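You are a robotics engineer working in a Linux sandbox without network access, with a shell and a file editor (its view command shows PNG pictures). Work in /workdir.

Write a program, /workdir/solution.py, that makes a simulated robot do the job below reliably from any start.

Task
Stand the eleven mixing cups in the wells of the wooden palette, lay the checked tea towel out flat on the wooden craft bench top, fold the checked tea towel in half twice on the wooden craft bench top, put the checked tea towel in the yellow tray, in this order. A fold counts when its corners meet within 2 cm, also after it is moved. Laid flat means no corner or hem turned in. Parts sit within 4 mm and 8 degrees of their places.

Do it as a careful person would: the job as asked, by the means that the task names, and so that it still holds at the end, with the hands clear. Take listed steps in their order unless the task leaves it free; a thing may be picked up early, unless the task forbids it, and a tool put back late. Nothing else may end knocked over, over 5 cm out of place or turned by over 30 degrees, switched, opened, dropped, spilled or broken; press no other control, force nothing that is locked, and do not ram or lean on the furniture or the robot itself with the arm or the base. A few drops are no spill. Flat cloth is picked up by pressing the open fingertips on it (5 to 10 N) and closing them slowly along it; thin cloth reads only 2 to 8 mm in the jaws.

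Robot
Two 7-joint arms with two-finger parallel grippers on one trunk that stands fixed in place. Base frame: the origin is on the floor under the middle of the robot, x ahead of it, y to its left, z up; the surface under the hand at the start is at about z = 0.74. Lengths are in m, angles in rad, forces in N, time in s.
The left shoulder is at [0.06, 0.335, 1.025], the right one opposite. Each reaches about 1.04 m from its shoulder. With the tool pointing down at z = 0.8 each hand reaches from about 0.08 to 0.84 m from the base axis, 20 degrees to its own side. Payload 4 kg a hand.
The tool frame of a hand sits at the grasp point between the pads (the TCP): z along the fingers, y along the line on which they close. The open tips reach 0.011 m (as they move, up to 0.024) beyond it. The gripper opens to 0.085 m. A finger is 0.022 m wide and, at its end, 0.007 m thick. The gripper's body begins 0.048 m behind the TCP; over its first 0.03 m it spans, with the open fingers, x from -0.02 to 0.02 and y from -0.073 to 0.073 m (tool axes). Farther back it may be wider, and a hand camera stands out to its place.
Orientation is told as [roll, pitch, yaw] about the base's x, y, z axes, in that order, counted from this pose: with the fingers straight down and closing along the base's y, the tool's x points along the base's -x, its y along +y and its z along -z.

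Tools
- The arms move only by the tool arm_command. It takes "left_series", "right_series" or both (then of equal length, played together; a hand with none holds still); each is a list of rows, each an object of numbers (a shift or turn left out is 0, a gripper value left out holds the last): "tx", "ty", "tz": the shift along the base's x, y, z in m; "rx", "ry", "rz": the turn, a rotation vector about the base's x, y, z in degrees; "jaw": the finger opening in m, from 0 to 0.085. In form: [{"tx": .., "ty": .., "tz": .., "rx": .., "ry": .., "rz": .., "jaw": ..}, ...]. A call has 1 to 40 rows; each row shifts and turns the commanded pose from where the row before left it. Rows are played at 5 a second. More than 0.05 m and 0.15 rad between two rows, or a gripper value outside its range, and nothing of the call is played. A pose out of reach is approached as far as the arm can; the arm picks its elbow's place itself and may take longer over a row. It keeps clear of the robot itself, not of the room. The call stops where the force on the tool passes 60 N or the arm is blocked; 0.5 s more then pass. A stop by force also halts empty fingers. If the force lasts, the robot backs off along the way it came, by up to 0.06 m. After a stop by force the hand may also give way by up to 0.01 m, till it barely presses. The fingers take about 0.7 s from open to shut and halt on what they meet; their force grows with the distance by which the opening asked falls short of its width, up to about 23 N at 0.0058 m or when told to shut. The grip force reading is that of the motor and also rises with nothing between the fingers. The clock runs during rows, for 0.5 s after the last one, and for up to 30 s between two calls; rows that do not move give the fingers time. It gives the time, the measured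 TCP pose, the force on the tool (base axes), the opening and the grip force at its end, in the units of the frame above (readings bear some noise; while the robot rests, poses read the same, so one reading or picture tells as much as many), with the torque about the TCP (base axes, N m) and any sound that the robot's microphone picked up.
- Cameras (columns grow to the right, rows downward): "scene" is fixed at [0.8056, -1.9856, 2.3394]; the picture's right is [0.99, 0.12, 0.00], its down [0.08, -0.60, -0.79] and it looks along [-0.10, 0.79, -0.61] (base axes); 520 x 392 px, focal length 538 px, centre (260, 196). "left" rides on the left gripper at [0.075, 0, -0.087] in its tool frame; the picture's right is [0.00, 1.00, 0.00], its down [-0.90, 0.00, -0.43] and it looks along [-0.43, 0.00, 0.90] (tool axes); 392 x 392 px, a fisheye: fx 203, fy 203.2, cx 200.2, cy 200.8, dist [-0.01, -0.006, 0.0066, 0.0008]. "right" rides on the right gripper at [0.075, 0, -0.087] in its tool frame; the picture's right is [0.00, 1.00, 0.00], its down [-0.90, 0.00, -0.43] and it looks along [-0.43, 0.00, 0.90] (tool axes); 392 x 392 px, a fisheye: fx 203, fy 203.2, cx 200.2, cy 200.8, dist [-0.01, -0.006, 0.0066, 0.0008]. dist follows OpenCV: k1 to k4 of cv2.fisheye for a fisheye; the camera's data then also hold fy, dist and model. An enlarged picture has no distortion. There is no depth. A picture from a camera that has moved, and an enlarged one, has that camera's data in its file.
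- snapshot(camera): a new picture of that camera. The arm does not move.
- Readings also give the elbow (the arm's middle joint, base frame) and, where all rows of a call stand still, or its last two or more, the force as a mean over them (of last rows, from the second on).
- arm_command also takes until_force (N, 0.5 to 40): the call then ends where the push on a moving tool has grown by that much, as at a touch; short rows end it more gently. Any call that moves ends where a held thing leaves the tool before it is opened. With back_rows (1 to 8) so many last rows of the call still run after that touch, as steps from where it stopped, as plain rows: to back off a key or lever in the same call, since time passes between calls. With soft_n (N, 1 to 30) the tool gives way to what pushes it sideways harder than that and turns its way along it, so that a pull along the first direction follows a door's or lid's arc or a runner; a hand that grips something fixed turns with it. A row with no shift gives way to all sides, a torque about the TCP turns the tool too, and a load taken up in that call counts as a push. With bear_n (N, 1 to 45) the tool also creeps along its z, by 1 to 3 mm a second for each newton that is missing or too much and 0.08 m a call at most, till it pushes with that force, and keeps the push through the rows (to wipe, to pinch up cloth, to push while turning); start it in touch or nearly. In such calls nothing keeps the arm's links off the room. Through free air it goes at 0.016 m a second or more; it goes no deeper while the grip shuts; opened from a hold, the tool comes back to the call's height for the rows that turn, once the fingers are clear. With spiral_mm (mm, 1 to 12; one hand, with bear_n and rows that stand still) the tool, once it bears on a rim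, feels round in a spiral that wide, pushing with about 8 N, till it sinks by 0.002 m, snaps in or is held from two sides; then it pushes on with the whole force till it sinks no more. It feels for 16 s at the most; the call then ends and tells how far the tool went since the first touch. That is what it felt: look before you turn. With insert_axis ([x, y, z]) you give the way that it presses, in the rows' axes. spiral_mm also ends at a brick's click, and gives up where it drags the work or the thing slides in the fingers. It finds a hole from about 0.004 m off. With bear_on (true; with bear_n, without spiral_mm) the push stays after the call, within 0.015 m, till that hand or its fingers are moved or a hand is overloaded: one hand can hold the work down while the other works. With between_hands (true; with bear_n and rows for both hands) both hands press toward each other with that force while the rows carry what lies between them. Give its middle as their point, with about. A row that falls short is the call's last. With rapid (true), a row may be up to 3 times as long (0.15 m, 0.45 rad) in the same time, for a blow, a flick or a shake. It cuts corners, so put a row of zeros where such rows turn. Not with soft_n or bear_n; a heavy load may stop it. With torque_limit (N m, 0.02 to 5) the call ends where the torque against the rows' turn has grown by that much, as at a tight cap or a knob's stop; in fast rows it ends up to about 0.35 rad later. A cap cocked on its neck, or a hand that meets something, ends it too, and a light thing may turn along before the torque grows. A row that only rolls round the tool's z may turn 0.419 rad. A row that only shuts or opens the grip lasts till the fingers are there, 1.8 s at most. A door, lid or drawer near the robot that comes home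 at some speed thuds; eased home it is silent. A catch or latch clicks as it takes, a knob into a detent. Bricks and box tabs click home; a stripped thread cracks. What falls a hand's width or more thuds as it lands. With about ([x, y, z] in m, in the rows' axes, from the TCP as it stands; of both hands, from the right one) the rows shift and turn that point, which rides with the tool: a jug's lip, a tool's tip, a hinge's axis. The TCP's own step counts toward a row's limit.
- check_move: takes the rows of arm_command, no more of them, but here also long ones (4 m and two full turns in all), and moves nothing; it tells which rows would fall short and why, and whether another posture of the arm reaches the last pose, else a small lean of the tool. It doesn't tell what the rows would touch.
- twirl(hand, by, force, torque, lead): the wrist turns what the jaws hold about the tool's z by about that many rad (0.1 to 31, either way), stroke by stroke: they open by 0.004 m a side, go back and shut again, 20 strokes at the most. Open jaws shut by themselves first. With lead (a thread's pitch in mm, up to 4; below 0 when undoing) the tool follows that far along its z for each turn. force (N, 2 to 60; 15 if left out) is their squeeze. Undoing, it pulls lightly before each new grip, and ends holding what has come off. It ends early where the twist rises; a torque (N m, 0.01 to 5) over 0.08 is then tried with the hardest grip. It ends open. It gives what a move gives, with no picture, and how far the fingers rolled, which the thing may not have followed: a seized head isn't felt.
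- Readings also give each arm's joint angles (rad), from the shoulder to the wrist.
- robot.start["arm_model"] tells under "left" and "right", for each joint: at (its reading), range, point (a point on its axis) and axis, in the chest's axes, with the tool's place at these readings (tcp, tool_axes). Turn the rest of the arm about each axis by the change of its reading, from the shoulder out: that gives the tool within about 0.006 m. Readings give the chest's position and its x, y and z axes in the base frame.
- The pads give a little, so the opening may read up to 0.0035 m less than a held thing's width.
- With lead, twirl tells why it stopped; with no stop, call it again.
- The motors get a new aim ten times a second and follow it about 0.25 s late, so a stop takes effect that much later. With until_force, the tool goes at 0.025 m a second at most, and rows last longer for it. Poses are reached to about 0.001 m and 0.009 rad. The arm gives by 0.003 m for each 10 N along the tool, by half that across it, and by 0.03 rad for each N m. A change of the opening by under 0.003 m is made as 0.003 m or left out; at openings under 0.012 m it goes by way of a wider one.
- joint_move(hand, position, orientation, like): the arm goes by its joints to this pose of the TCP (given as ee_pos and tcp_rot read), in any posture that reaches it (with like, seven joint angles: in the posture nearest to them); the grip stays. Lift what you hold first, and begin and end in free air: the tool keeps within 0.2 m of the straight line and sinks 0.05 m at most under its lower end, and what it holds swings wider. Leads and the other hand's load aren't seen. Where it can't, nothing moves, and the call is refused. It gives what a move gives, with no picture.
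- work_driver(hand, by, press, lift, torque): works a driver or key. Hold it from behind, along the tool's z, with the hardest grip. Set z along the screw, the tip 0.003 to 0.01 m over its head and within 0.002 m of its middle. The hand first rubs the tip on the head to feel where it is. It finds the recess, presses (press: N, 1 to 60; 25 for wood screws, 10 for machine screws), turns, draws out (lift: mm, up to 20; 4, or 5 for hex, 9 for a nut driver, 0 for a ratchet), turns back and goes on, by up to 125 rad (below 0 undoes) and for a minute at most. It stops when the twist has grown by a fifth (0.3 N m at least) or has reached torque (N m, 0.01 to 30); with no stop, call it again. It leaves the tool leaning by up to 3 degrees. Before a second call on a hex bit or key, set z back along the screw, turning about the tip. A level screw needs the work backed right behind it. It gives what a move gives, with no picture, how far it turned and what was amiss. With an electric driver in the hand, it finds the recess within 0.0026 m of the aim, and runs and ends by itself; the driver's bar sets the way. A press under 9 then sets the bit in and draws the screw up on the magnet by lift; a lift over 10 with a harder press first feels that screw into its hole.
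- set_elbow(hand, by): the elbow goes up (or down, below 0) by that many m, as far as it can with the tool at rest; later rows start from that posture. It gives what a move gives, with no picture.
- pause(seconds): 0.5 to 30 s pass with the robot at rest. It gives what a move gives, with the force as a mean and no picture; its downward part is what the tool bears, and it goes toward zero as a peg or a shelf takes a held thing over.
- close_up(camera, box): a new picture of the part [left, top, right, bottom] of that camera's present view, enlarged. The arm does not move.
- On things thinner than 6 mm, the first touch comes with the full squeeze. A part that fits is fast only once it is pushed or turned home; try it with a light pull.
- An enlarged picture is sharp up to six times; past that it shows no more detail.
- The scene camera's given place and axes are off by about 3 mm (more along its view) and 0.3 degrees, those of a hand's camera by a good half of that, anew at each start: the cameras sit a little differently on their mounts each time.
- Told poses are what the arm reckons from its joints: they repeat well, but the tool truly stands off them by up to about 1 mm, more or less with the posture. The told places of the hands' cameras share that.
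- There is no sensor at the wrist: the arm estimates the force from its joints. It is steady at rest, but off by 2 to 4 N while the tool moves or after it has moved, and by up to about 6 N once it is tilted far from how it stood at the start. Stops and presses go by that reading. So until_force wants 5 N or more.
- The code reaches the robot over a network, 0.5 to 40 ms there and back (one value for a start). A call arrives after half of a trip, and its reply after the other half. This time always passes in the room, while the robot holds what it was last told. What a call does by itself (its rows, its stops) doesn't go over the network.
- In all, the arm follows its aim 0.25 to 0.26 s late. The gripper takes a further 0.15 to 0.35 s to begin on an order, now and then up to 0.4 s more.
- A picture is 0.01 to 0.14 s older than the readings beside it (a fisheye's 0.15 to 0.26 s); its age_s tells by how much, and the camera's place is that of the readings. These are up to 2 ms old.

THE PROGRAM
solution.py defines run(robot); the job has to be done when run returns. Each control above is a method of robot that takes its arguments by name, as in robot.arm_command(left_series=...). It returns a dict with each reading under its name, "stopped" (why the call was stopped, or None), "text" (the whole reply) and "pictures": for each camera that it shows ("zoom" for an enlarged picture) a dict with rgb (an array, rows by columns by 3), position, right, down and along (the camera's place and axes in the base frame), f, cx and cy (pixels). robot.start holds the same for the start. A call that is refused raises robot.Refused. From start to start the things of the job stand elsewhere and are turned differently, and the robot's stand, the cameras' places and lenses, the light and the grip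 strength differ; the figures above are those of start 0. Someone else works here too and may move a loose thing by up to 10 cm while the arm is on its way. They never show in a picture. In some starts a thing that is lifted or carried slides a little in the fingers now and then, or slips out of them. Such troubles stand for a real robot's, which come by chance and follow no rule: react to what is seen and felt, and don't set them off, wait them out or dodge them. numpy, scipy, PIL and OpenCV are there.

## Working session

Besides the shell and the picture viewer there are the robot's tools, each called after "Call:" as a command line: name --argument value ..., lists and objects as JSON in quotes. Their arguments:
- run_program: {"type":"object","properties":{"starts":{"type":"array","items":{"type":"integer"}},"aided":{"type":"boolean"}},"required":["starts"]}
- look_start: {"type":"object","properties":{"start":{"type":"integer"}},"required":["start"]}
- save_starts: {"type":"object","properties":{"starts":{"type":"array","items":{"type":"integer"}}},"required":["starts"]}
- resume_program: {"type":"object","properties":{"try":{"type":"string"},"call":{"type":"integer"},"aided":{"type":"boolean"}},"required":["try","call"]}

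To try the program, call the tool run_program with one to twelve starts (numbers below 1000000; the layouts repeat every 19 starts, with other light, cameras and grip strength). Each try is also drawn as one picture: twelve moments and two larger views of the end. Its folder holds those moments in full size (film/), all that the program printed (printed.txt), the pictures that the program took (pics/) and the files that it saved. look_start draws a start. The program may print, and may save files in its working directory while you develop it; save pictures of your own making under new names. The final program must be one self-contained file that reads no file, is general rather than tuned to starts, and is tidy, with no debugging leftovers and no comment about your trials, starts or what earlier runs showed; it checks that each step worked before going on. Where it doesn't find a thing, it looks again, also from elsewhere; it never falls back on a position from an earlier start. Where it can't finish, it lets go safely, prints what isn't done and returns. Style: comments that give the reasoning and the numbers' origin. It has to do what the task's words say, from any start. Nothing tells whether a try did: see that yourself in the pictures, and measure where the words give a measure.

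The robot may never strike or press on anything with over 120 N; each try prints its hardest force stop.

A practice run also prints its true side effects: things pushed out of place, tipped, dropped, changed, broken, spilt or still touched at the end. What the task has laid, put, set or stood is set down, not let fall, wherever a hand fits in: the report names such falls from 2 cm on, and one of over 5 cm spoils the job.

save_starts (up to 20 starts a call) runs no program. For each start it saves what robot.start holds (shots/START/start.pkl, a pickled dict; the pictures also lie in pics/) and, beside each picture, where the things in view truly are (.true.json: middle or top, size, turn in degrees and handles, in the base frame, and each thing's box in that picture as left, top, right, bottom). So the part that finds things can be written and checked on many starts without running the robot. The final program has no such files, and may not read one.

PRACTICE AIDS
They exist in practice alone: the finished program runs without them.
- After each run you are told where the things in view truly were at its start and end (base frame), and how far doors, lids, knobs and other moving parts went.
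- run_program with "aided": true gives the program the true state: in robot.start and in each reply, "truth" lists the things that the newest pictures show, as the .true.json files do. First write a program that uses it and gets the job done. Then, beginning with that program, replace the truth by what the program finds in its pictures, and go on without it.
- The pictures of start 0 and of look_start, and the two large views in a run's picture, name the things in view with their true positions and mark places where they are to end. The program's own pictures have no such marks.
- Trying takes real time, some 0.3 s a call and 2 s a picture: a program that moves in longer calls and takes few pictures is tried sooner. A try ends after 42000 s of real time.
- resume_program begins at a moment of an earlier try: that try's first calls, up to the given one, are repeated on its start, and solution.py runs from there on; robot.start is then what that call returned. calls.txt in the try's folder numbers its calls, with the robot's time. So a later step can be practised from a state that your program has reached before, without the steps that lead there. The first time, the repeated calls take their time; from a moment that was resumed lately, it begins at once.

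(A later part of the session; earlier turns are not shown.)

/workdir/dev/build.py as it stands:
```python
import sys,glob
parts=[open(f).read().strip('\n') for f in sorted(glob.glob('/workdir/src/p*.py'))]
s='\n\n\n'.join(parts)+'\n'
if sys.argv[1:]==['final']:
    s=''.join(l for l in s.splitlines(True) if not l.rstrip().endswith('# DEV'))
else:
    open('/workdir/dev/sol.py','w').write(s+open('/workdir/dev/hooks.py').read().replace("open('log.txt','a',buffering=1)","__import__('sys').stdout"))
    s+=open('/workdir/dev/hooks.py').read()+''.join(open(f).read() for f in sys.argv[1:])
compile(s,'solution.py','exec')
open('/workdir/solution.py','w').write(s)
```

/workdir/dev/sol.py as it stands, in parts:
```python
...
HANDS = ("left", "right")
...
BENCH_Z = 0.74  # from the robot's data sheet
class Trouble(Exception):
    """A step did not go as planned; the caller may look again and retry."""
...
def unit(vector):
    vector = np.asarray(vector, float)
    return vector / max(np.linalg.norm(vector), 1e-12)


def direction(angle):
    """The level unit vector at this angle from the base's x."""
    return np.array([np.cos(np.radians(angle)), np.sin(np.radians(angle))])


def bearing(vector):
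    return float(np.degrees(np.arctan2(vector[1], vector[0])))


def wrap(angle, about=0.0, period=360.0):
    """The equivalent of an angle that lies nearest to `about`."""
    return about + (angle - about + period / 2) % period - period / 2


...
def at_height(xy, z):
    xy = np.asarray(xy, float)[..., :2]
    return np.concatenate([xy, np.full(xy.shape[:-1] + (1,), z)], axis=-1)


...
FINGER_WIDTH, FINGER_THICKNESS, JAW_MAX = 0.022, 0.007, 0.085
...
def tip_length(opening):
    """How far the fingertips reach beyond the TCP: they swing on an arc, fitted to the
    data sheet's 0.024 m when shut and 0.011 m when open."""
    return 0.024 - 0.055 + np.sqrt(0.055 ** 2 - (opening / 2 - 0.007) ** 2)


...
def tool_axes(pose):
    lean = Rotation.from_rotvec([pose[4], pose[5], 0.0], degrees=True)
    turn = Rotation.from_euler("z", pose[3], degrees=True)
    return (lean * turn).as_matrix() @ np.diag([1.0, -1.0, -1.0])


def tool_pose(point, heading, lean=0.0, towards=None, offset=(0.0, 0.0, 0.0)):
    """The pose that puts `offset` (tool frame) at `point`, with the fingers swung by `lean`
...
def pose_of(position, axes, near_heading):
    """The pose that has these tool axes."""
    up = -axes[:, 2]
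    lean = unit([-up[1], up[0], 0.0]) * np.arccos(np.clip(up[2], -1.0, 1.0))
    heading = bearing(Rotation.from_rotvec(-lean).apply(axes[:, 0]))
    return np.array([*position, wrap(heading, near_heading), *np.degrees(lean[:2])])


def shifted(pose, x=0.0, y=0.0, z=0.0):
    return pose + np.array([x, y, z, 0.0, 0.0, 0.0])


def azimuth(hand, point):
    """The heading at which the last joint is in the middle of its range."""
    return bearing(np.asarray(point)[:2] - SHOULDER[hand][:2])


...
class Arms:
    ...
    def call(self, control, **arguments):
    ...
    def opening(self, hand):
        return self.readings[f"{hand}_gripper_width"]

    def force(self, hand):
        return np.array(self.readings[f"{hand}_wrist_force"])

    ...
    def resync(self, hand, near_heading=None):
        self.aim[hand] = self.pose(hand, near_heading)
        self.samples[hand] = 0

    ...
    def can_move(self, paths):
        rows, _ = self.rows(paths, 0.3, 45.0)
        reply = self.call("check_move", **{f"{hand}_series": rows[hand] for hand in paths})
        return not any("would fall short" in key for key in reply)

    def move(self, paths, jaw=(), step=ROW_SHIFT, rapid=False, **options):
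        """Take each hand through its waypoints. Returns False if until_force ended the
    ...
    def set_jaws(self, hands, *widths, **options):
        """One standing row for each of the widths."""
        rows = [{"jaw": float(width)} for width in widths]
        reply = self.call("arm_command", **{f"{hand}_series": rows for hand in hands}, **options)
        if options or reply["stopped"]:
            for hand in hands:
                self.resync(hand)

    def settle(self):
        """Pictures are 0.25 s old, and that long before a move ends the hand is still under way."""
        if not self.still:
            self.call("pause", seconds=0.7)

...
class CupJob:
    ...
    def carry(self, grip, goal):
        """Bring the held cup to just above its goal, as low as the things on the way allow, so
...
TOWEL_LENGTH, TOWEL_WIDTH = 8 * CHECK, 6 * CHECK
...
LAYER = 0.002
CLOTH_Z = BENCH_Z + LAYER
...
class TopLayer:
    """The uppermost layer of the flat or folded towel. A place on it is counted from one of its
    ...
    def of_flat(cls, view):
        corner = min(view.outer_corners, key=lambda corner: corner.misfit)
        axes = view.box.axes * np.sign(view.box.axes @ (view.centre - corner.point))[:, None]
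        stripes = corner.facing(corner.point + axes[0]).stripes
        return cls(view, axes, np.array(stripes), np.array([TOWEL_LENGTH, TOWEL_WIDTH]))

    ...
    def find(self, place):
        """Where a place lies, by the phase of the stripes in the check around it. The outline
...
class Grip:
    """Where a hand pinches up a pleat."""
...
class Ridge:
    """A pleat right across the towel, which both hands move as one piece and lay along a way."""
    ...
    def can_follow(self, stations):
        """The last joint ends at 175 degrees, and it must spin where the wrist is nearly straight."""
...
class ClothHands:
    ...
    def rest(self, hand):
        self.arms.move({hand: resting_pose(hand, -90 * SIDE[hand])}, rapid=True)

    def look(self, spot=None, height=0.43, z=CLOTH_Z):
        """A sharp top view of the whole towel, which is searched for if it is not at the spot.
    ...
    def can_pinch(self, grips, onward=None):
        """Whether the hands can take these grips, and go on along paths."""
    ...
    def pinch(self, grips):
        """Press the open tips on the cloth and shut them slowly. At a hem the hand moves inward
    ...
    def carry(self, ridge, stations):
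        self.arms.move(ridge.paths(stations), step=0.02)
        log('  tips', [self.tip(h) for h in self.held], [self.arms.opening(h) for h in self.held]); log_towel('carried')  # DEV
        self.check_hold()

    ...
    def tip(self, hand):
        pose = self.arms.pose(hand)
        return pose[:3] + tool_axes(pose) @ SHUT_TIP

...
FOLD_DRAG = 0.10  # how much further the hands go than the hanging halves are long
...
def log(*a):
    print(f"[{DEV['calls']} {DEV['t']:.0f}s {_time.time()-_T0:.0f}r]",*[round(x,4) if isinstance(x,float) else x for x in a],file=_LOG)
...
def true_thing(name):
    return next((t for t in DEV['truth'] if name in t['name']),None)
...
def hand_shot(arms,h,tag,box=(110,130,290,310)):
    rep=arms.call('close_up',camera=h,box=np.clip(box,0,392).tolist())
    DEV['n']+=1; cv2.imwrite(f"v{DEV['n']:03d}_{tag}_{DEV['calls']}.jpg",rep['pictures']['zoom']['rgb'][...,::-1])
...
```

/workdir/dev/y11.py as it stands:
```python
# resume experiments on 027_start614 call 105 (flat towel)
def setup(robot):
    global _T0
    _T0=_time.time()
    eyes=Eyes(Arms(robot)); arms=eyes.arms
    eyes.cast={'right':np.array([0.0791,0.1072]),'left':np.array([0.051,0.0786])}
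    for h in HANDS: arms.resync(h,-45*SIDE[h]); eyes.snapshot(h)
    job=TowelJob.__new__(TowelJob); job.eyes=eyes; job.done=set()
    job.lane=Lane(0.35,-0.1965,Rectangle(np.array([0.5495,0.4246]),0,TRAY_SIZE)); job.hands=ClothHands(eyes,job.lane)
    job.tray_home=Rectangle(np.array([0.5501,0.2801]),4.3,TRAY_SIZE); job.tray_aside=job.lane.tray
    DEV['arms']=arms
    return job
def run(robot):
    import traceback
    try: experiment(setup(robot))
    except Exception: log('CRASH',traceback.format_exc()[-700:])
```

View /workdir/view/m.jpg

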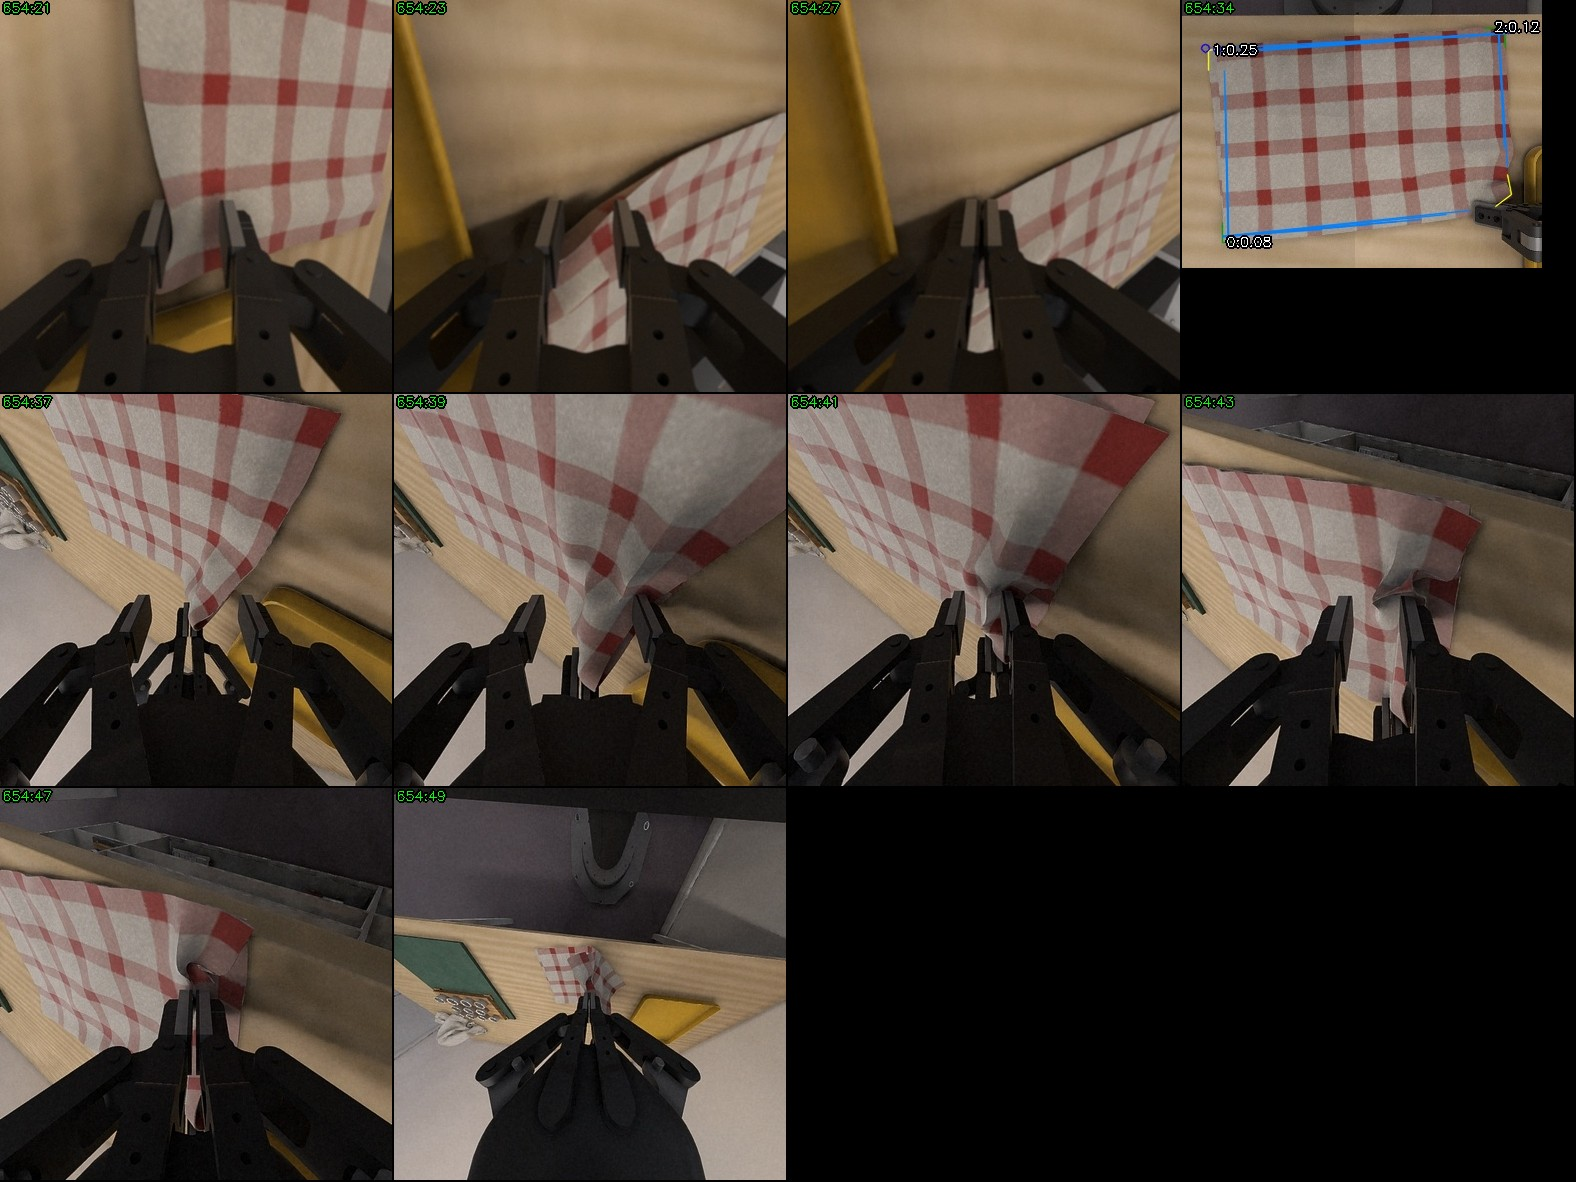

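```bash
cd /workdir; diff src_bak9/p7* src_bak13/p7* | head -150; cat src/p6* | sed -n 1,270p
```

```text
9d8
< LEAST_CLEARANCE = 0.015
53a53
>     step: float = 0.0   # how much higher the inner finger stands than the outer one
74a75,79
>     @property
>     def least_clearance(self):
>         """Scooping hands stand back to back, where they are slimmer than the model's balls."""
>         return 0.0 if self.step else 0.015
> 
95a101
>         roll = Rotation.from_rotvec(np.arctan2(self.step, self.opening) * np.cross(at_height(self.inward, 0), UP))
97,98c103,105
<             z = BENCH_Z + height + FINGER_WIDTH / 2 * abs(direction(lean)[1])
<             pose = tool_pose(at_height(self.point, z), heading, lean, offset=(0, 0, tip_length(self.opening)))
---
>             z = BENCH_Z + height + self.step / 2 + FINGER_WIDTH / 2 * abs(direction(lean)[1])
>             axes = roll.as_matrix() @ tool_axes(tool_pose(np.zeros(3), heading, lean))
>             pose = pose_of(at_height(self.point, z) - tip_length(self.opening) * axes[:, 2], axes, heading)
132c139,140
<             if bends.min() < 10 or np.abs(twists).max() > 155 or clearance(poses) < LEAST_CLEARANCE \
---
>             if bends.min() < 10 or np.abs(twists).max() > 157 \
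>                     or clearance(poses) < self.grips[0].least_clearance \
190c198
<         if len(poses) == 2 and clearance(poses) < LEAST_CLEARANCE:
---
>         if len(poses) == 2 and clearance(poses) < grips[0].least_clearance:
228,230c236,247
<     def pinch(self, grips):
<         """Press the open tips on the cloth and shut them slowly. At a hem the hand moves inward
<         as they shut, so that the inner finger stands still and pins the towel where it lies."""
---
>     def iron(self, grips):
>         arms, hands = self.arms, [grip.hand for grip in grips]
>         arms.move({grip.hand: grip.pose(0.06) for grip in grips}, jaw=0.0)
>         arms.move({grip.hand: [grip.pose(0.025), grip.pose(0.011), shifted(grip.pose(0.009), *grip.travel)]
>                    for grip in grips}, step=0.01)
>         arms.shift(hands, z=0.03); arms.settle(); both_shots(arms, 'up'); arms.shift(hands, z=-0.03, step=0.01)  # DEV
>         arms.set_jaws(hands, *[0] * 5, bear_n=8)
>         arms.shift(hands, z=0.08)
> 
>     def gather(self, grips, gap):
>         """Press the open tips on the cloth and shut them slowly to a gap. At a hem the hand moves
>         inward as they shut, so that the inner finger stands still and pins the towel where it lies."""
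233c250
<         steps = round(max(grip.opening for grip in grips) / 0.005)
---
>         steps = round((max(grip.opening for grip in grips) - gap) / 0.005)
237c254
<             widths = np.linspace(grip.opening, 0, steps + 1)[1:]
---
>             widths = np.linspace(grip.opening, gap, steps + 1)[1:]
239c256
<             shift = at_height(grip.inward * grip.opening / 2 / steps, -0.0001)
---
>             shift = at_height(grip.inward * (grip.opening - gap) / 2 / steps, -0.0001)
241c258
<             series[f"{grip.hand}_series"] = [{"jaw": grip.opening}] * pressing + closing + [{"jaw": 0}] * 3
---
>             series[f"{grip.hand}_series"] = [{"jaw": grip.opening}] * pressing + closing + [{"jaw": gap}] * 3
245d261
<             self.held[grip.hand] = grip
249a266,272
> 
>     def pinch(self, grips):
>         """Take up a pleat with each grip."""
>         arms = self.arms
>         self.gather(grips, 0.0)
>         self.held.update({grip.hand: grip for grip in grips})
>         if grips[0].step: both_shots(arms, 'shut')  # DEV
277c300
<     def plan_ridge(self, ends, opening, way, stations):
---
>     def plan_ridge(self, ends, opening, way, stations, left_flip, step=0.0):
279c302,303
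<         are to take it through the stations without touching each other."""
---
>         are to take it through the stations without touching each other. A hand's flip is 1 with
>         its camera towards the other hand, else -1."""
281c305,307
<             for order, flips in itertools.product((1, -1), itertools.product((1, -1), repeat=2)):
---
>             for order, *flips in itertools.product((1, -1), [left_flip], (1, -1)):
>                 if step and leans[::order][1]:
>                     continue
286c312,313
<                     grips.append(Grip(hand, point, along, np.zeros(2), opening, heading=heading, lean=flip * lean))
---
>                     grips.append(Grip(hand, point, along, np.sign(step) * way, opening,
>                                       heading=heading, lean=flip * lean, step=step))
313,314c340,341
<     def leave(self, ridge):
<         """Open the jaws a little and draw them off forwards, so that the ridge tips over that way."""
---
>     def leave(self, way, rise=0.025):
>         """Open the jaws a little and draw the hands off along a way, so that what they held tips over that way."""
316,318c343,345
<         self.held.clear()
<         self.arms.move({hand: [shifted(self.arms.aim[hand], *ahead * ridge.way, up)
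<                                for ahead, up in ((0.04, 0.025), (0.06, 0.09))] for hand in HANDS}, step=0.015)
---
>         self.held = {}
>         self.arms.move({hand: [shifted(self.arms.aim[hand], *ahead * way, up)
>                                for ahead, up in ((0.04, rise), (0.06, 0.09))] for hand in HANDS}, step=0.015)
# ----------------------------------------------------------------------------------------
# Seeing the towel
#
# It measures 8 x 6 checks. A pink stripe runs along two sides of every check, and stripes
# are red where they cross. So one corner has a stripe along both its hems, the opposite
# one along neither, and the other two along one hem each.
# ----------------------------------------------------------------------------------------

CHECK, STRIPE = 0.0488, 0.0145
TOWEL_LENGTH, TOWEL_WIDTH = 8 * CHECK, 6 * CHECK
TOWEL_DIAGONAL = np.hypot(TOWEL_LENGTH, TOWEL_WIDTH)
LAYER = 0.002
CLOTH_Z = BENCH_Z + LAYER
# The pattern's misfit is 0.06 to 0.13 at a flat corner and up to 0.2 at a wavy one. Where a
# fold only looks like a corner, it is 0.22 or more.
REAL_MISFIT = 0.21


def stripe_at(distance):
    """1 on a stripe and 0 off it, at this distance from a striped hem; blurred like a picture."""
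    off_middle = np.abs(wrap(distance - STRIPE / 2, period=CHECK))
    return np.clip(0.5 + (STRIPE / 2 - off_middle) / 0.004, 0.0, 1.0)


@dataclass
class Corner:
    """A point that juts out of the towel's outline."""
    point: np.ndarray
    hems: np.ndarray  # unit vectors along its two sides
    stripes: tuple    # for each, 1 if it sets out across a stripe, and -1 if across white
    misfit: float     # how unlike a real, flat corner it looks

    @property
    def real(self):
        return self.misfit < REAL_MISFIT

    @property
    def inward(self):
        return unit(self.hems.sum(axis=0))

    def facing(self, point):
        """The same corner, with that hem first which leads towards a point."""
        order = 1 if (self.hems[0] - self.hems[1]) @ (point - self.point) > 0 else -1
        return Corner(self.point, self.hems[::order], self.stripes[::order], self.misfit)


@dataclass
class Hem:
    """A stretch of hem by which the towel can be lifted."""
    ends: tuple  # as corners that face each other; the first one is real
    length: float

    @property
    def flat(self):
        return self.ends[1].real


class TowelView(TopView):
    """A top view with the towel picked out."""

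    def __init__(self, pictures, low, high, edge_x, z=CLOTH_Z):
        super().__init__(pictures, low, high, z, 0.001)
        usable = self.seen & (self.xy[..., 0] > edge_x)
        usable &= self.brightness > np.median(self.brightness[usable]) - 0.95  # no grippers
        # Wood is no more red than yellow; the squares are by 0.8, or by 0.5 when blurred.
        squares = opened(usable & (self.redness - self.yellowness > 0.35), 2)
        if self.area(squares) < STRIPE ** 2:
            raise OutOfSight("the towel is not in sight")
        # The cloth next to the red squares shows what its colours are in this light.
        beside = usable & (cv2.dilate(squares.astype(np.uint8), disc(12)) > 0)
        beside &= ~squares
        cloth_level = np.percentile(self.yellowness[beside], 35)
        paleness = np.clip((cloth_level + 0.16 - self.yellowness) / 0.12, 0.0, 1.0)
        pale = usable & (paleness > 0.5)
        pale &= self.redness > np.percentile(self.redness[beside & pale], 15) - 0.17  # not green
        pale = opened(pale | squares, 2)
        self.cloth = ndimage.binary_fill_holes(largest_part(closed(pale, 2), squares))
        self.bare = usable & (paleness < 0.5)
        self.cover = cv2.GaussianBlur(np.float32(~self.bare | self.cloth), (0, 0), 1.5)
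        # 0 for white, 1 for pink and 2 for red: the number of stripes at each place.
        white = np.percentile(self.redness[self.cloth], 25)
        self.stripes = np.interp(self.redness - white, [0.0, 0.165, 0.8], [0, 1, 2])
        self.edge = self.outline(self.cloth)
        self.centre = self.xy[self.cloth].mean(axis=0)
        self.cut_off = self.sample(ndimage.distance_transform_edt(self.seen), self.edge) < 6

    @cached_property
    def corners(self):
        """The sharp points of the outline, those most like a real corner first."""
        edge = ndimage.gaussian_filter1d(self.edge, 2.0, axis=0, mode="wrap")
        ahead, behind = np.roll(edge, -18, axis=0) - edge, np.roll(edge, 18, axis=0) - edge
        angles = np.degrees(np.arctan2(cross(ahead.T, behind.T), (ahead * behind).sum(axis=1)))
        angles %= 360
        sharpest = angles == ndimage.minimum_filter1d(angles, 25, mode="wrap")
        sharpest &= ~self.cut_off
        found = [self.match_corner(edge[i], bearing(ahead[i]), bearing(ahead[i]) + angles[i])
                 for i in np.flatnonzero(sharpest & (angles < max(135, angles.min() + 15)))]
        if not found:
            raise OutOfSight("no tip of the towel shows")
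        return sorted(found, key=lambda corner: corner.misfit)

    def shortfall(self, point):
        """How near the outline comes to a point."""
        return np.linalg.norm(self.edge - point, axis=1).min()

    def match_pattern(self, guess, u, v, depth, phase=0.0):
        """Fit a patch of the pattern, and any bare bench beside it, near a guess. Its points
        lie u and v along the guess's hems, and `depth` inside the cloth's edge."""
        on_cloth, by_hem = depth > 0.002, (depth < 0.01) & (u + v < 0.045) & (depth.min() < 0)
        cover = np.clip(0.5 + depth[by_hem] / 0.004, 0.0, 1.0)
        pattern = stripe_at(guess.stripes[0] * (u + phase)) + stripe_at(guess.stripes[1] * v)

        def placed(fit):
            hems = direction([bearing(hem) for hem in guess.hems] + fit[2:4]).T
            return guess.point + fit[:2], hems

        def misfits(fit):
            point, hems = placed(fit)
            xy = point + (np.stack([u, v], axis=1) * (1 + fit[4:])) @ hems
            return np.concatenate([
                (self.sample(self.stripes, xy) - pattern)[on_cloth] / np.sqrt(on_cloth.sum()),
                (self.sample(self.cover, xy[by_hem]) - cover) / np.sqrt(2 * by_hem.sum() + 1),
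                # Cloth shears and wrinkles a little, but hardly stretches.
                [0.4 * hems[0] @ hems[1], *fit[4:]]])

        best = least_squares(misfits, np.zeros(6), x_scale=[0.002, 0.002, 4, 4, 0.05, 0.05],
                             max_nfev=20, ftol=1e-3)
        return Corner(*placed(best.x), guess.stripes, float(np.linalg.norm(best.fun)))

    def match_corner(self, point, first, second):
        """The kind of corner that best fits a point of the outline whose sides run at these
        bearings."""
        u, v = np.mgrid[-0.009:0.075:0.003, -0.009:0.075:0.003]
        u, v = u[u + v < 0.105], v[u + v < 0.105]
        square = direction((first + second) / 2 + np.array([-45, 45])).T
        corner = min((self.match_pattern(Corner(point, square, stripes, 0), u, v, np.minimum(u, v))
                      for stripes in itertools.product((1, -1), repeat=2)),
                     key=lambda match: match.misfit)
        # The pattern fits a corner whose very tip is turned in, but the outline stops short.
        corner.misfit += 15 * max(self.shortfall(corner.point) - 0.005, 0)
        if not corner.real:
            corner.point, corner.hems = point, direction([first, second]).T
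        return corner

    def follow_hem(self, corner):
        """Follow a real corner's first hem, half a check at a time, as far as the pattern fits,
        and yield the stretches that end beside the bare bench. If nothing lies across the hem,
        the one to the crumpled tip at its other end comes last."""
        u, v = (grid.ravel() for grid in np.mgrid[-0.058:-0.003:0.003, 0.003:0.058:0.003])
        length, stride = 1.5 * CHECK, CHECK / 2
        end = replace(corner, point=corner.point + length * corner.hems[0])
        while length < TOWEL_LENGTH - stride / 2:
            guess = replace(end, point=end.point + stride * end.hems[0])
            match = self.match_pattern(guess, u, v, v, length + stride)
            if match.misfit > 0.3 or np.linalg.norm(match.point - guess.point) > 0.008:
                break
            end, length = match, length + stride
            beside, within = [[-0.005, -0.01], [-0.03, -0.01]], [[-0.006, 0.006]]
            if end.real and self.is_bare(end.point + beside @ end.hems) \
                    and not self.is_bare(end.point + within @ end.hems):
                yield Hem((corner, replace(end, hems=end.hems * [[-1], [1]])), length)
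        for tip in self.corners:
            chord = tip.point - corner.point
            distance = np.linalg.norm(chord)
            if not tip.real and length < distance < TOWEL_LENGTH + 0.02 \
                    and chord @ corner.hems[0] > distance * np.cos(np.radians(14)):
                beside = np.linspace(corner.point, tip.point, 10) - 0.02 * corner.hems[1]
                if length > 0.6 * distance or self.is_bare(beside):
                    yield Hem((corner, tip), distance)

    @cached_property
    def box(self):
        return Rectangle.around(self.edge)

    @cached_property
    def outer_corners(self):
        """The corners nearest to those of the box: near right, far right, far left, near left."""
        points = sorted(self.box.corners, key=lambda point: bearing(point - self.box.centre))
        return [min(self.corners, key=lambda corner, point=point: np.linalg.norm(corner.point - point))
                for point in points]

    @property
    def share(self):
        """How much of the towel's area it covers."""
        return self.area(self.cloth) / (TOWEL_LENGTH * TOWEL_WIDTH)

    @property
    def is_open(self):
        """Whether no more than a small corner can be turned in."""
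        return bool(self.share > 0.97)

    def is_bare(self, points):
        return self.sample(self.cover, points).mean() < 0.25

    def is_whole(self, hem):
        end = hem.ends[1]
        return hem.flat and self.is_bare(end.point + [[-0.01, 0.01], [-0.01, 0.03]] @ end.hems)

    @cached_property
    def hems(self):
        """The best first: a whole hem, else the longest; a crumpled end counts against it."""
        def merit(hem):
            quality = 1 + 2 * self.is_whole(hem) - sum(end.misfit for end in hem.ends)
            return hem.length + CHECK * hem.flat * quality

        found = [hem for corner in self.corners if corner.real for along in corner.hems
                 for hem in self.follow_hem(corner.facing(corner.point + along))]
        return sorted(found, key=merit, reverse=True)


@dataclass
class TopLayer:
    """The uppermost layer of the flat or folded towel. A place on it is counted from one of its
    corners, along the long hem and along the short one."""
    view: TowelView
    axes: np.ndarray
    stripes: np.ndarray  # as those of a corner
    size: np.ndarray

    @classmethod
    def of_flat(cls, view):
        corner = min(view.outer_corners, key=lambda corner: corner.misfit)
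        axes = view.box.axes * np.sign(view.box.axes @ (view.centre - corner.point))[:, None]
        stripes = corner.facing(corner.point + axes[0]).stripes
        return cls(view, axes, np.array(stripes), np.array([TOWEL_LENGTH, TOWEL_WIDTH]))

    def seen_in(self, view):
        """The same layer in a new view, with its corner at the near right."""
        left = view.box.leftward[0]
        return replace(self, view=view, axes=np.array([direction(bearing(left) - 90), left]))

    def find(self, place):
        """Where a place lies, by the phase of the stripes in the check around it. The outline
        alone would be misled by wrinkles, and by lower layers that stick out."""
        view = self.view
        guess = view.centre + (place - self.size / 2) @ self.axes
        local = (view.xy[view.cloth] - guess) @ self.axes.T
        weights = view.stripes[view.cloth] * (np.abs(local).max(axis=1) < CHECK / 2)
        wave = weights @ np.exp(2j * np.pi * (local + place - self.stripes * STRIPE / 2) / CHECK)
        return guess + np.angle(wave) / (2 * np.pi) * CHECK @ self.axes

    def outline(self):
        """That of all layers, as places on this one."""
        places = np.array(list(itertools.product(
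            *(np.linspace(0.04, side - 0.04, round(side / CHECK)) for side in self.size))))
        points = at_height([self.find(place) for place in places], 1)
        return at_height(self.view.edge, 1) @ np.linalg.lstsq(points, places, rcond=None)[0]

    def corner_gap(self):
        """How far apart the four corners of the twice folded towel lie. A longer layer shows in
        the outline. The lowest one may be shorter and hidden, but its corner is the mirror
        image of the top one in the second fold."""
        u, v = self.outline().T
        # A corner ends 1 to 2 mm short of where its hems would meet.
        top, longest = 0.0015 + np.array([(0, 0), (u[v < 0.04].min(), v[u < 0.04].min())])
        on_fold = (v > 0.75 * self.size[1]) & (u > 0.015) & (u < 0.15)
        slope, width = np.polyfit(u[on_fold], v[on_fold], 1)
        mirrored = -slope * TOWEL_WIDTH, 2 * width - TOWEL_WIDTH + 0.01  # the loop takes up 1 cm
        lowest = np.clip(mirrored, longest, (max(u.max() - self.size[0], longest[0]), np.inf))
        log('  layers', (np.array([top, longest, lowest]) * 1000).round().tolist())  # DEV
        return max(np.linalg.norm(a - b) for a, b in itertools.combinations((top, longest, lowest), 2))

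    def fills_its_size(self):
        """Layers that miss each other by 2 cm make the towel 1 cm larger if they lie in line,
        and widen the box around it if they lie askew."""
        view = self.view
        sides = np.sqrt(12 * np.linalg.eigvalsh(np.cov(view.xy[view.cloth].T)))  # of a rectangle
        body, box = sides - sorted(self.size), np.sort(view.box.size) - sorted(self.size)
        dev_gap(view, body, box)  # DEV
        return np.abs(body).max() < 0.009 and box.max() < 0.017
```

```bash
cd /workdir; cat > dev/e16.py <<'E'
def ramp(point, heading, tilt, width=0.0, height=0.002, lean=0.0):
    """Rolled by tilt about the heading; the tip of the finger on the left of the heading (its inner edge) is at the point."""
    roll = Rotation.from_rotvec(-tilt * at_height(direction(heading), 0), degrees=True)
    axes = roll.as_matrix() @ tool_axes(tool_pose(np.zeros(3), heading, lean))
    corner = np.abs(axes[2, :2]) @ (FINGER_WIDTH / 2, FINGER_THICKNESS)
    return pose_of(at_height(point, BENCH_Z + height + corner) - axes @ (0.0, -width / 2, tip_length(width)), axes, heading)
def corners(arms, tag, pics=('left',), box=(70, 90, 330, 320)):
    arms.settle()
    for h in pics: hand_shot(arms, h, tag, box)
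    if not pics: arms.call('snapshot', camera='right')
    t = true_thing('tea towel')
    if not t: return log(tag, 'no truth')
    C = np.array(t['own_corners']); D = np.linalg.norm(C[:, None] - C, axis=-1)
    log(tag, 'GAP', round(D.max() * 1000), (C * 1000).round().astype(int).tolist(), [round(arms.opening(h), 4) for h in HANDS], arms.force('left'))
    return C
def plan_ridge(self, ends, opening, way, stations):
    for leans in sorted(itertools.product(range(0, 40, 10), repeat=2), key=np.linalg.norm):
        for order, *flips in itertools.product((1, -1), [1], (-1, 1)):
            grips = []
            for hand, point, lean, flip in zip(HANDS, ends[::order], leans, flips):
                along = flip * unit(np.mean(ends, axis=0) - point)
                heading = wrap(bearing(along), azimuth(hand, point))
                grips.append(Grip(hand, point, along, np.zeros(2), opening, heading=heading, lean=flip * lean))
            ridge = Ridge(grips, way)
            if ridge.can_follow([(ridge.middle, 0, 0, 0), *stations]) and self.can_pinch(grips, ridge.paths(stations)):
                return ridge
    raise Trouble("the two hands find no room on the towel")
def fold1(hands, sheet, inset):
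    lane = hands.lane
    ends = np.array([sheet.find((TOWEL_LENGTH / 2, across)) for across in (inset, TOWEL_WIDTH - 0.04)])
    end = np.array([max(lane.edge_x + 0.02, 0.36) + TOWEL_LENGTH / 2 - 0.012, -0.015])
    way, tilt = direction(0), 20
    line, hanging = np.mean(ends, axis=0), TOWEL_LENGTH / 2 - 0.016
    start = end - (hanging + FOLD_DRAG) * way
    lifting = [(line + (0.15 + 0.85 * share) * (start - line), hanging + 0.035, share * tilt, share) for share in np.linspace(0, 1, 5)]
    laying = [(point, height, tilt) for point, height in ((start + 0.02 * way, hanging + 0.006), (start + 0.08 * way, hanging - 0.025),
        (end - 0.05 * way, 0.03), (end - 0.025 * way, 0.012), (end, 0.006))]
    ridge = plan_ridge(hands, ends, 0.04, way, lifting + laying)
    hands.rest('right')
    hands.pinch(ridge.grips); hands.carry(ridge, lifting); hands.carry(ridge, laying)
    log('RIDGE', ridge.turn, [(g.hand, g.point, g.heading, g.lean) for g in ridge.grips], end)
    return ridge, end
def scoop(hands, hand, pin, opening=0.05, step=0.0015):
    arms = hands.arms; tilt = np.degrees(np.arctan2(step, opening))
    at = lambda h: ramp(pin + [0, opening], 0, tilt, opening, h)
    arms.move({hand: at(0.07)}, jaw=opening); arms.move({hand: [at(0.025), at(0.012), at(0.005)]})
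    n = round(opening / 0.005)
    rows = [{"jaw": opening}] * 6 + [dict(ty=-opening / 2 / n, tz=-0.0001, jaw=w) for w in np.linspace(opening, 0, n + 1)[1:].tolist()] + [{"jaw": 0}] * 3
    arms.call("arm_command", **{hand + '_series': rows}, bear_n=9); arms.resync(hand)
def trace(hands, ridge, inset, depth=0.025, tilt=50, w=0.022):
    arms = hands.arms; p = hands.tip('left')[:2]; lean = ridge.grips[0].lean
    C = corners(arms, 'fold1'); y = p[1] + inset - depth
    arms.move({'left': [ramp(p, -90, 28, w / 2, 0.003, lean), ramp(p, -90, 33, w)]}, jaw=[w], step=0.005)
    corners(arms, 'open')
    arms.move({'left': [ramp((p[0] - 0.002, (p[1] + y) / 2), -45, 43, w), ramp((p[0] - 0.012, y), 0, tilt, w, lean=-10)]})
    corners(arms, 'round', HANDS)
    x_end = p[0] + 0.016 - TOWEL_LENGTH / 2 + 0.028
    for x, ln in zip(np.linspace(p[0] - 0.012, x_end, 4)[1:], (-15, -15, 0)):
        arms.move({'left': [ramp((x + 0.005, y), 0, tilt, w, lean=-15), ramp((x, y), 0, tilt, w, lean=ln)]}, step=0.008)
        corners(arms, 'run', HANDS)
    widths = np.linspace(w, 0, 5)
    arms.move({'left': [ramp((x_end, y), 0, tilt, v) for v in widths]}, jaw=widths[1:]); arms.set_jaws(['left'], 0)
    corners(arms, 'shut')
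    return np.array([x_end, y])
def experiment(job):
    hands = job.hands; arms = hands.arms; inset = 0.034
    ridge, end = fold1(hands, TopLayer.of_flat(hands.look()), inset)
    near = trace(hands, ridge, inset)
    arms.set_jaws(['right'], 0.03); del hands.held['right']
    arms.move({'right': [shifted(arms.aim['right'], a, 0, u) for a, u in ((0.035, 0.025), (0.04, 0.09))]}, step=0.015)
    view = hands.look(end - [0.07, 0], 0.33, CLOTH_Z + LAYER)
    C = corners(arms, 'look', ())
    x, y = view.edge.T
    far_x = np.percentile(x[np.abs(y - 0.07) < 0.025], 90) - 0.03
    right_y, left_y = np.percentile(y[np.abs(x - far_x) < 0.012], [15, 85])
    log('far', far_x, right_y, left_y)
    far = np.array([far_x, left_y - 0.034])
    scoop(hands, 'right', far); hands.held['right'] = ridge.grips[1]
    corners(arms, 'scoop', HANDS)
    right = C[C[:, 1] < -0.05].mean(0)[:2]; left = C[C[:, 1] > -0.05].mean(0)[:2]
    goals = dict(left=np.array([right[0] + near[0] - left[0], right[1] + 0.027]), right=np.array([far[0] + right[0] - left[0], right_y + 0.04]))
    S = ((0.1, 0.04, 42, 0), (0.5, 0.12, 5, 10), (0.85, 0.06, -20, 10), (1.0, 0.01, -30, 5))
    paths = dict(left=[ramp(near + s * (goals['left'] - near), 0, t, 0, h, ln) for s, h, t, ln in S],
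                 right=[ramp(far + s * (goals['right'] - far), 0, 0, 0, h * 0.92) for s, h, t, ln in S])
    log('can', arms.can_move(paths), goals)
    arms.move({h: p[:2] for h, p in paths.items()}, step=0.02); corners(arms, 'top', HANDS, (20, 20, 372, 372))
    arms.move({h: p[2:] for h, p in paths.items()}, step=0.015); corners(arms, 'over', HANDS)
    arms.set_jaws(HANDS, 0.016); hands.held.clear()
    arms.move({h: [shifted(arms.aim[h], 0, -a, u) for a, u in ((0.035, 0.012), (0.04, 0.1))] for h in HANDS}, step=0.012)
    hands.rest('left')
    view = hands.look(np.array([0.46, -0.09]), 0.3, CLOTH_Z + 3 * LAYER)
    corners(arms, 'END', ())
E
python3 dev/build.py dev/y11.py dev/e16.py; KIN=1 N=30 timeout 500 python3 dev/mock.py 614 exp 2>&1 | tail -70 | cut -c1-200
```

```text
[9 17s 7r] look [([0.403, -0.141], 1, 0.06), ([0.697, -0.13], 2, 0.06), ([0.39, 0.25], 0, 0.06), ([0.682, 0.259], 1, 0.07)] hems [8.0, 6.0, 8.0, 6.0, 8.0, 6.0, 6.0, 8.0]
[9 17s 7r]   TRUE  [[0.697, -0.13, 0.741], [0.683, 0.26, 0.741], [0.39, 0.25, 0.741], [0.404, -0.14, 0.741]] 1 0.74
[14 27s 8r] pinched [('left', array([0.6497, 0.0637]), 0.003, array([0, 0, 0]), 0.7666415568635496), ('right', array([0.4309, 0.056 ]), 0.003, array([0, 0, 0]), 0.7666415
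[15 28s 8r]   lifted [0.003, 0.003]
[16 34s 8r]   tips [array([0.274 , 0.0944, 0.9542]), array([ 0.274 , -0.1244,  0.9542])] [0.003, 0.003]
[16 34s 8r]   TRUE carried [[0.697, -0.13, 0.741], [0.683, 0.26, 0.741], [0.39, 0.25, 0.741], [0.404, -0.14, 0.741]] 1 0.74
[17 38s 8r]   tips [array([0.5532, 0.0944, 0.746 ]), array([ 0.5532, -0.1244,  0.746 ])] [0.003, 0.003]
[17 38s 8r]   TRUE carried [[0.697, -0.13, 0.741], [0.683, 0.26, 0.741], [0.39, 0.25, 0.741], [0.404, -0.14, 0.741]] 1 0.74
[17 38s 8r] RIDGE 88.0029 [('left', array([0.6497, 0.0637]), -178.0029375631831, 0), ('right', array([0.4309, 0.056 ]), 1.9970624368168899, 0)] [ 0.5532 -0.015 ]
[19 39s 9r] fold1 GAP 489 [[697, -130, 741], [683, 260, 741], [390, 250, 741], [404, -140, 741]] [0.003, 0.003] [0 0 0]
[22 41s 10r] open GAP 489 [[375, -190, 741], [765, -176, 741], [755, 117, 741], [365, 103, 741]] [0.022, 0.003] [0 0 0]
[26 46s 12r] round GAP 489 [[375, -190, 741], [765, -176, 741], [755, 117, 741], [365, 103, 741]] [0.022, 0.003] [0 0 0]
[30 48s 13r] run GAP 489 [[375, -190, 741], [765, -176, 741], [755, 117, 741], [365, 103, 741]] [0.022, 0.003] [0 0 0]
[34 51s 15r] run GAP 489 [[375, -190, 741], [765, -176, 741], [755, 117, 741], [365, 103, 741]] [0.022, 0.003] [0 0 0]
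[38 54s 17r] run GAP 489 [[375, -190, 741], [765, -176, 741], [755, 117, 741], [365, 103, 741]] [0.022, 0.003] [0 0 0]
[42 57s 18r] shut GAP 489 [[375, -190, 741], [765, -176, 741], [755, 117, 741], [365, 103, 741]] [0.003, 0.003] [0 0 0]
[51 61s 24r] look [([0.38, 0.154], 0, 0.04), ([0.39, -0.138], 1, 0.05), ([0.575, 0.161], 1, 0.05), ([0.585, -0.131], 2, 0.06)] hems [4.0, 6.0, 4.0, 6.0, 6.0, 4.0, 6.0, 4.
[51 61s 24r]   TRUE  [[0.585, -0.131, 0.741], [0.575, 0.161, 0.741], [0.38, 0.155, 0.741], [0.39, -0.138, 0.741]] 1 0.74
[52 61s 25r] look GAP 352 [[585, -131, 741], [575, 161, 741], [380, 155, 741], [390, -138, 741]] [0.003, 0.085] [0 0 0]
[52 61s 25r] far 0.548 -0.132 0.16
[58 71s 27r] scoop GAP 352 [[585, -131, 741], [575, 161, 741], [380, 155, 741], [390, -138, 741]] [0.003, 0.003] [0 0 0]
[59 71s 27r] can True {'left': array([ 0.412 , -0.1075]), 'right': array([ 0.558, -0.092])}
[63 74s 28r] top GAP 352 [[585, -131, 741], [575, 161, 741], [380, 155, 741], [390, -138, 741]] [0.003, 0.003] [0 0 0]
[67 77s 30r] over GAP 352 [[585, -131, 741], [575, 161, 741], [380, 155, 741], [390, -138, 741]] [0.003, 0.003] [0 0 0]
[77 88s 35r] look [([0.576, 0.014], 0, 0.04), ([0.384, 0.007], 1, 0.05), ([0.581, -0.131], 1, 0.05), ([0.389, -0.137], 2, 0.06)] hems [4.0, 3.0, 4.0, 3.0, 4.0, 3.0, 4.0, 
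[77 88s 35r]   TRUE  [[0.388, -0.138, 0.741], [0.583, -0.131, 0.741], [0.578, 0.015, 0.741], [0.383, 0.008, 0.741]] 1 0.74
[78 88s 36r] END GAP 244 [[388, -138, 741], [583, -131, 741], [578, 15, 741], [383, 8, 741]] [0.085, 0.085] [0 0 0]
3 clear 0.211 | l [0.42  0.34  1.006] span,q5,q6,q6,q7,ely [0.51 0.02 1.24 1.39 1.58 0.34] | r [ 0.57  -0.016  1.059] span,q5,q6,q6,q7,ely [ 0.71  0.25  1.41  1.79  0.92 -0.21]
11 clear 0.270 | r [ 0.42  -0.42   1.006] span,q5,q6,q6,q7,ely [ 0.64  0.21  1.25  1.58  1.75 -0.28]
12 clear 0.026 | l [0.65  0.064 0.828] span,q5,q6,q6,q7,ely [0.66 0.39 1.13 1.29 2.49 0.35] | r [0.431 0.056 0.828] span,q5,q6,q6,q7,ely [ 0.56  0.16  0.94  1.19  1.49 -0.15]
13 clear 0.029 | l [0.65  0.064 0.743] span,q5,q6,q6,q7,ely [0.66 0.42 1.12 1.22 2.48 0.24] | r [0.431 0.056 0.743] span,q5,q6,q6,q7,ely [ 0.55  0.13  0.78  0.89  0.87 -0.12]
14 clear 0.029 | l [0.65  0.064 0.743] span,q5,q6,q6,q7,ely [0.65 0.42 1.12 1.12 2.46 0.24] | r [0.431 0.056 0.743] span,q5,q6,q6,q7,ely [ 0.54  0.14  0.77  0.78  0.87 -0.12]
15 clear 0.029 | l [0.65  0.064 0.763] span,q5,q6,q6,q7,ely [0.65 0.41 1.14 1.15 2.47 0.24] | r [0.431 0.056 0.763] span,q5,q6,q6,q7,ely [ 0.54  0.13  0.8   0.82  0.87 -0.13]
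16 clear 0.025 | l [0.274 0.094 0.954] span,q5,q6,q6,q7,ely [0.67 0.4  1.18 1.51 2.47 0.28] | r [ 0.274 -0.124  0.954] span,q5,q6,q6,q7,ely [ 0.57  0.13  0.85  1.31  0.91 -0.14]
17 clear 0.029 | l [0.553 0.094 0.746] span,q5,q6,q6,q7,ely [0.65 0.12 1.24 1.39 1.17 0.28] | r [ 0.553 -0.124  0.746] span,q5,q6,q6,q7,ely [ 0.64  0.19  1.22  1.37  1.11 -0.27]
20 clear 0.029 | l [0.544 0.094 0.752] span,q5,q6,q6,q7,ely [0.71 0.04 1.63 1.79 1.19 0.22]
23 clear 0.037 | l [0.541 0.096 0.757] span,q5,q6,q6,q7,ely [0.7  0.75 1.   1.74 1.13 0.41]
27 clear 0.149 | l [0.495 0.096 0.758] span,q5,q6,q6,q7,ely [0.54 0.74 1.   1.03 0.68 0.41]
31 clear 0.159 | l [0.448 0.096 0.758] span,q5,q6,q6,q7,ely [0.52 0.75 0.92 1.01 0.76 0.42]
35 clear 0.175 | l [0.402 0.096 0.756] span,q5,q6,q6,q7,ely [0.47 1.18 0.36 0.9  1.31 0.51]
39 clear 0.213 | l [0.402 0.103 0.747] span,q5,q6,q6,q7,ely [0.35 1.18 0.36 0.36 1.33 0.52]
40 clear 0.220 | l [0.402 0.103 0.747] span,q5,q6,q6,q7,ely [0.35 1.17 0.36 0.36 1.33 0.52]
43 clear 0.220 | r [ 0.553 -0.124  0.746] span,q5,q6,q6,q7,ely [ 0.64  0.19  1.37  1.37  1.11 -0.27]
44 clear 0.227 | r [ 0.593 -0.124  0.836] span,q5,q6,q6,q7,ely [ 0.69  0.19  1.42  1.68  1.15 -0.26]
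45 clear 0.249 | r [ 0.483 -0.09   0.959] span,q5,q6,q6,q7,ely [ 0.64  0.2   1.24  1.47  1.06 -0.27]
53 clear 0.029 | r [0.548 0.151 0.808] span,q5,q6,q6,q7,ely [ 0.71  0.2   1.21  1.41  0.78 -0.06]
54 clear 0.016 | r [0.548 0.151 0.743] span,q5,q6,q6,q7,ely [ 0.7   0.    1.28  1.36  0.78 -0.05]
55 clear 0.016 | r [0.548 0.126 0.742] span,q5,q6,q6,q7,ely [ 0.7   0.    1.2   1.28  0.78 -0.05]
60 clear 0.021 | l [ 0.407 -0.002  0.862] span,q5,q6,q6,q7,ely [0.45 1.19 0.33 0.66 1.26 0.5 ] | r [0.553 0.017 0.85 ] span,q5,q6,q6,q7,ely [ 0.67  0.01  1.16  1.18  0.75 -0.07]
64 clear 0.026 | l [ 0.412 -0.107  0.754] span,q5,q6,q6,q7,ely [0.69 0.22 0.72 1.57 0.9  0.13] | r [ 0.558 -0.092  0.749] span,q5,q6,q6,q7,ely [ 0.62  0.01  0.82  1.14  0.6  -0.16]
68 clear 0.043 | l [ 0.412 -0.107  0.754] span,q5,q6,q6,q7,ely [ 0.69  0.14  1.57  1.57  0.9  -0.05] | r [ 0.558 -0.092  0.749] span,q5,q6,q6,q7,ely [ 0.56  0.01  0.82  0.82  0.45 -0.2 ]
69 clear 0.042 | l [ 0.407 -0.137  0.852] span,q5,q6,q6,q7,ely [ 0.72  0.16  1.61  1.89  0.94 -0.04] | r [ 0.558 -0.132  0.849] span,q5,q6,q6,q7,ely [ 0.56  0.02  0.81  1.01  0.44 -0.2 ]
70 clear 0.003 | l [0.42  0.34  1.006] span,q5,q6,q6,q7,ely [0.69 0.1  1.15 1.7  1.68 0.31]
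71 clear 0.324 | l [0.42  0.34  1.006] span,q5,q6,q6,q7,ely [0.48 0.07 1.25 1.25 1.68 0.31] | r [ 0.46  -0.165  0.929] span,q5,q6,q6,q7,ely [ 0.55  0.21  1.01  1.08  0.98 -0.25]
mock time 87.80000000000005
```

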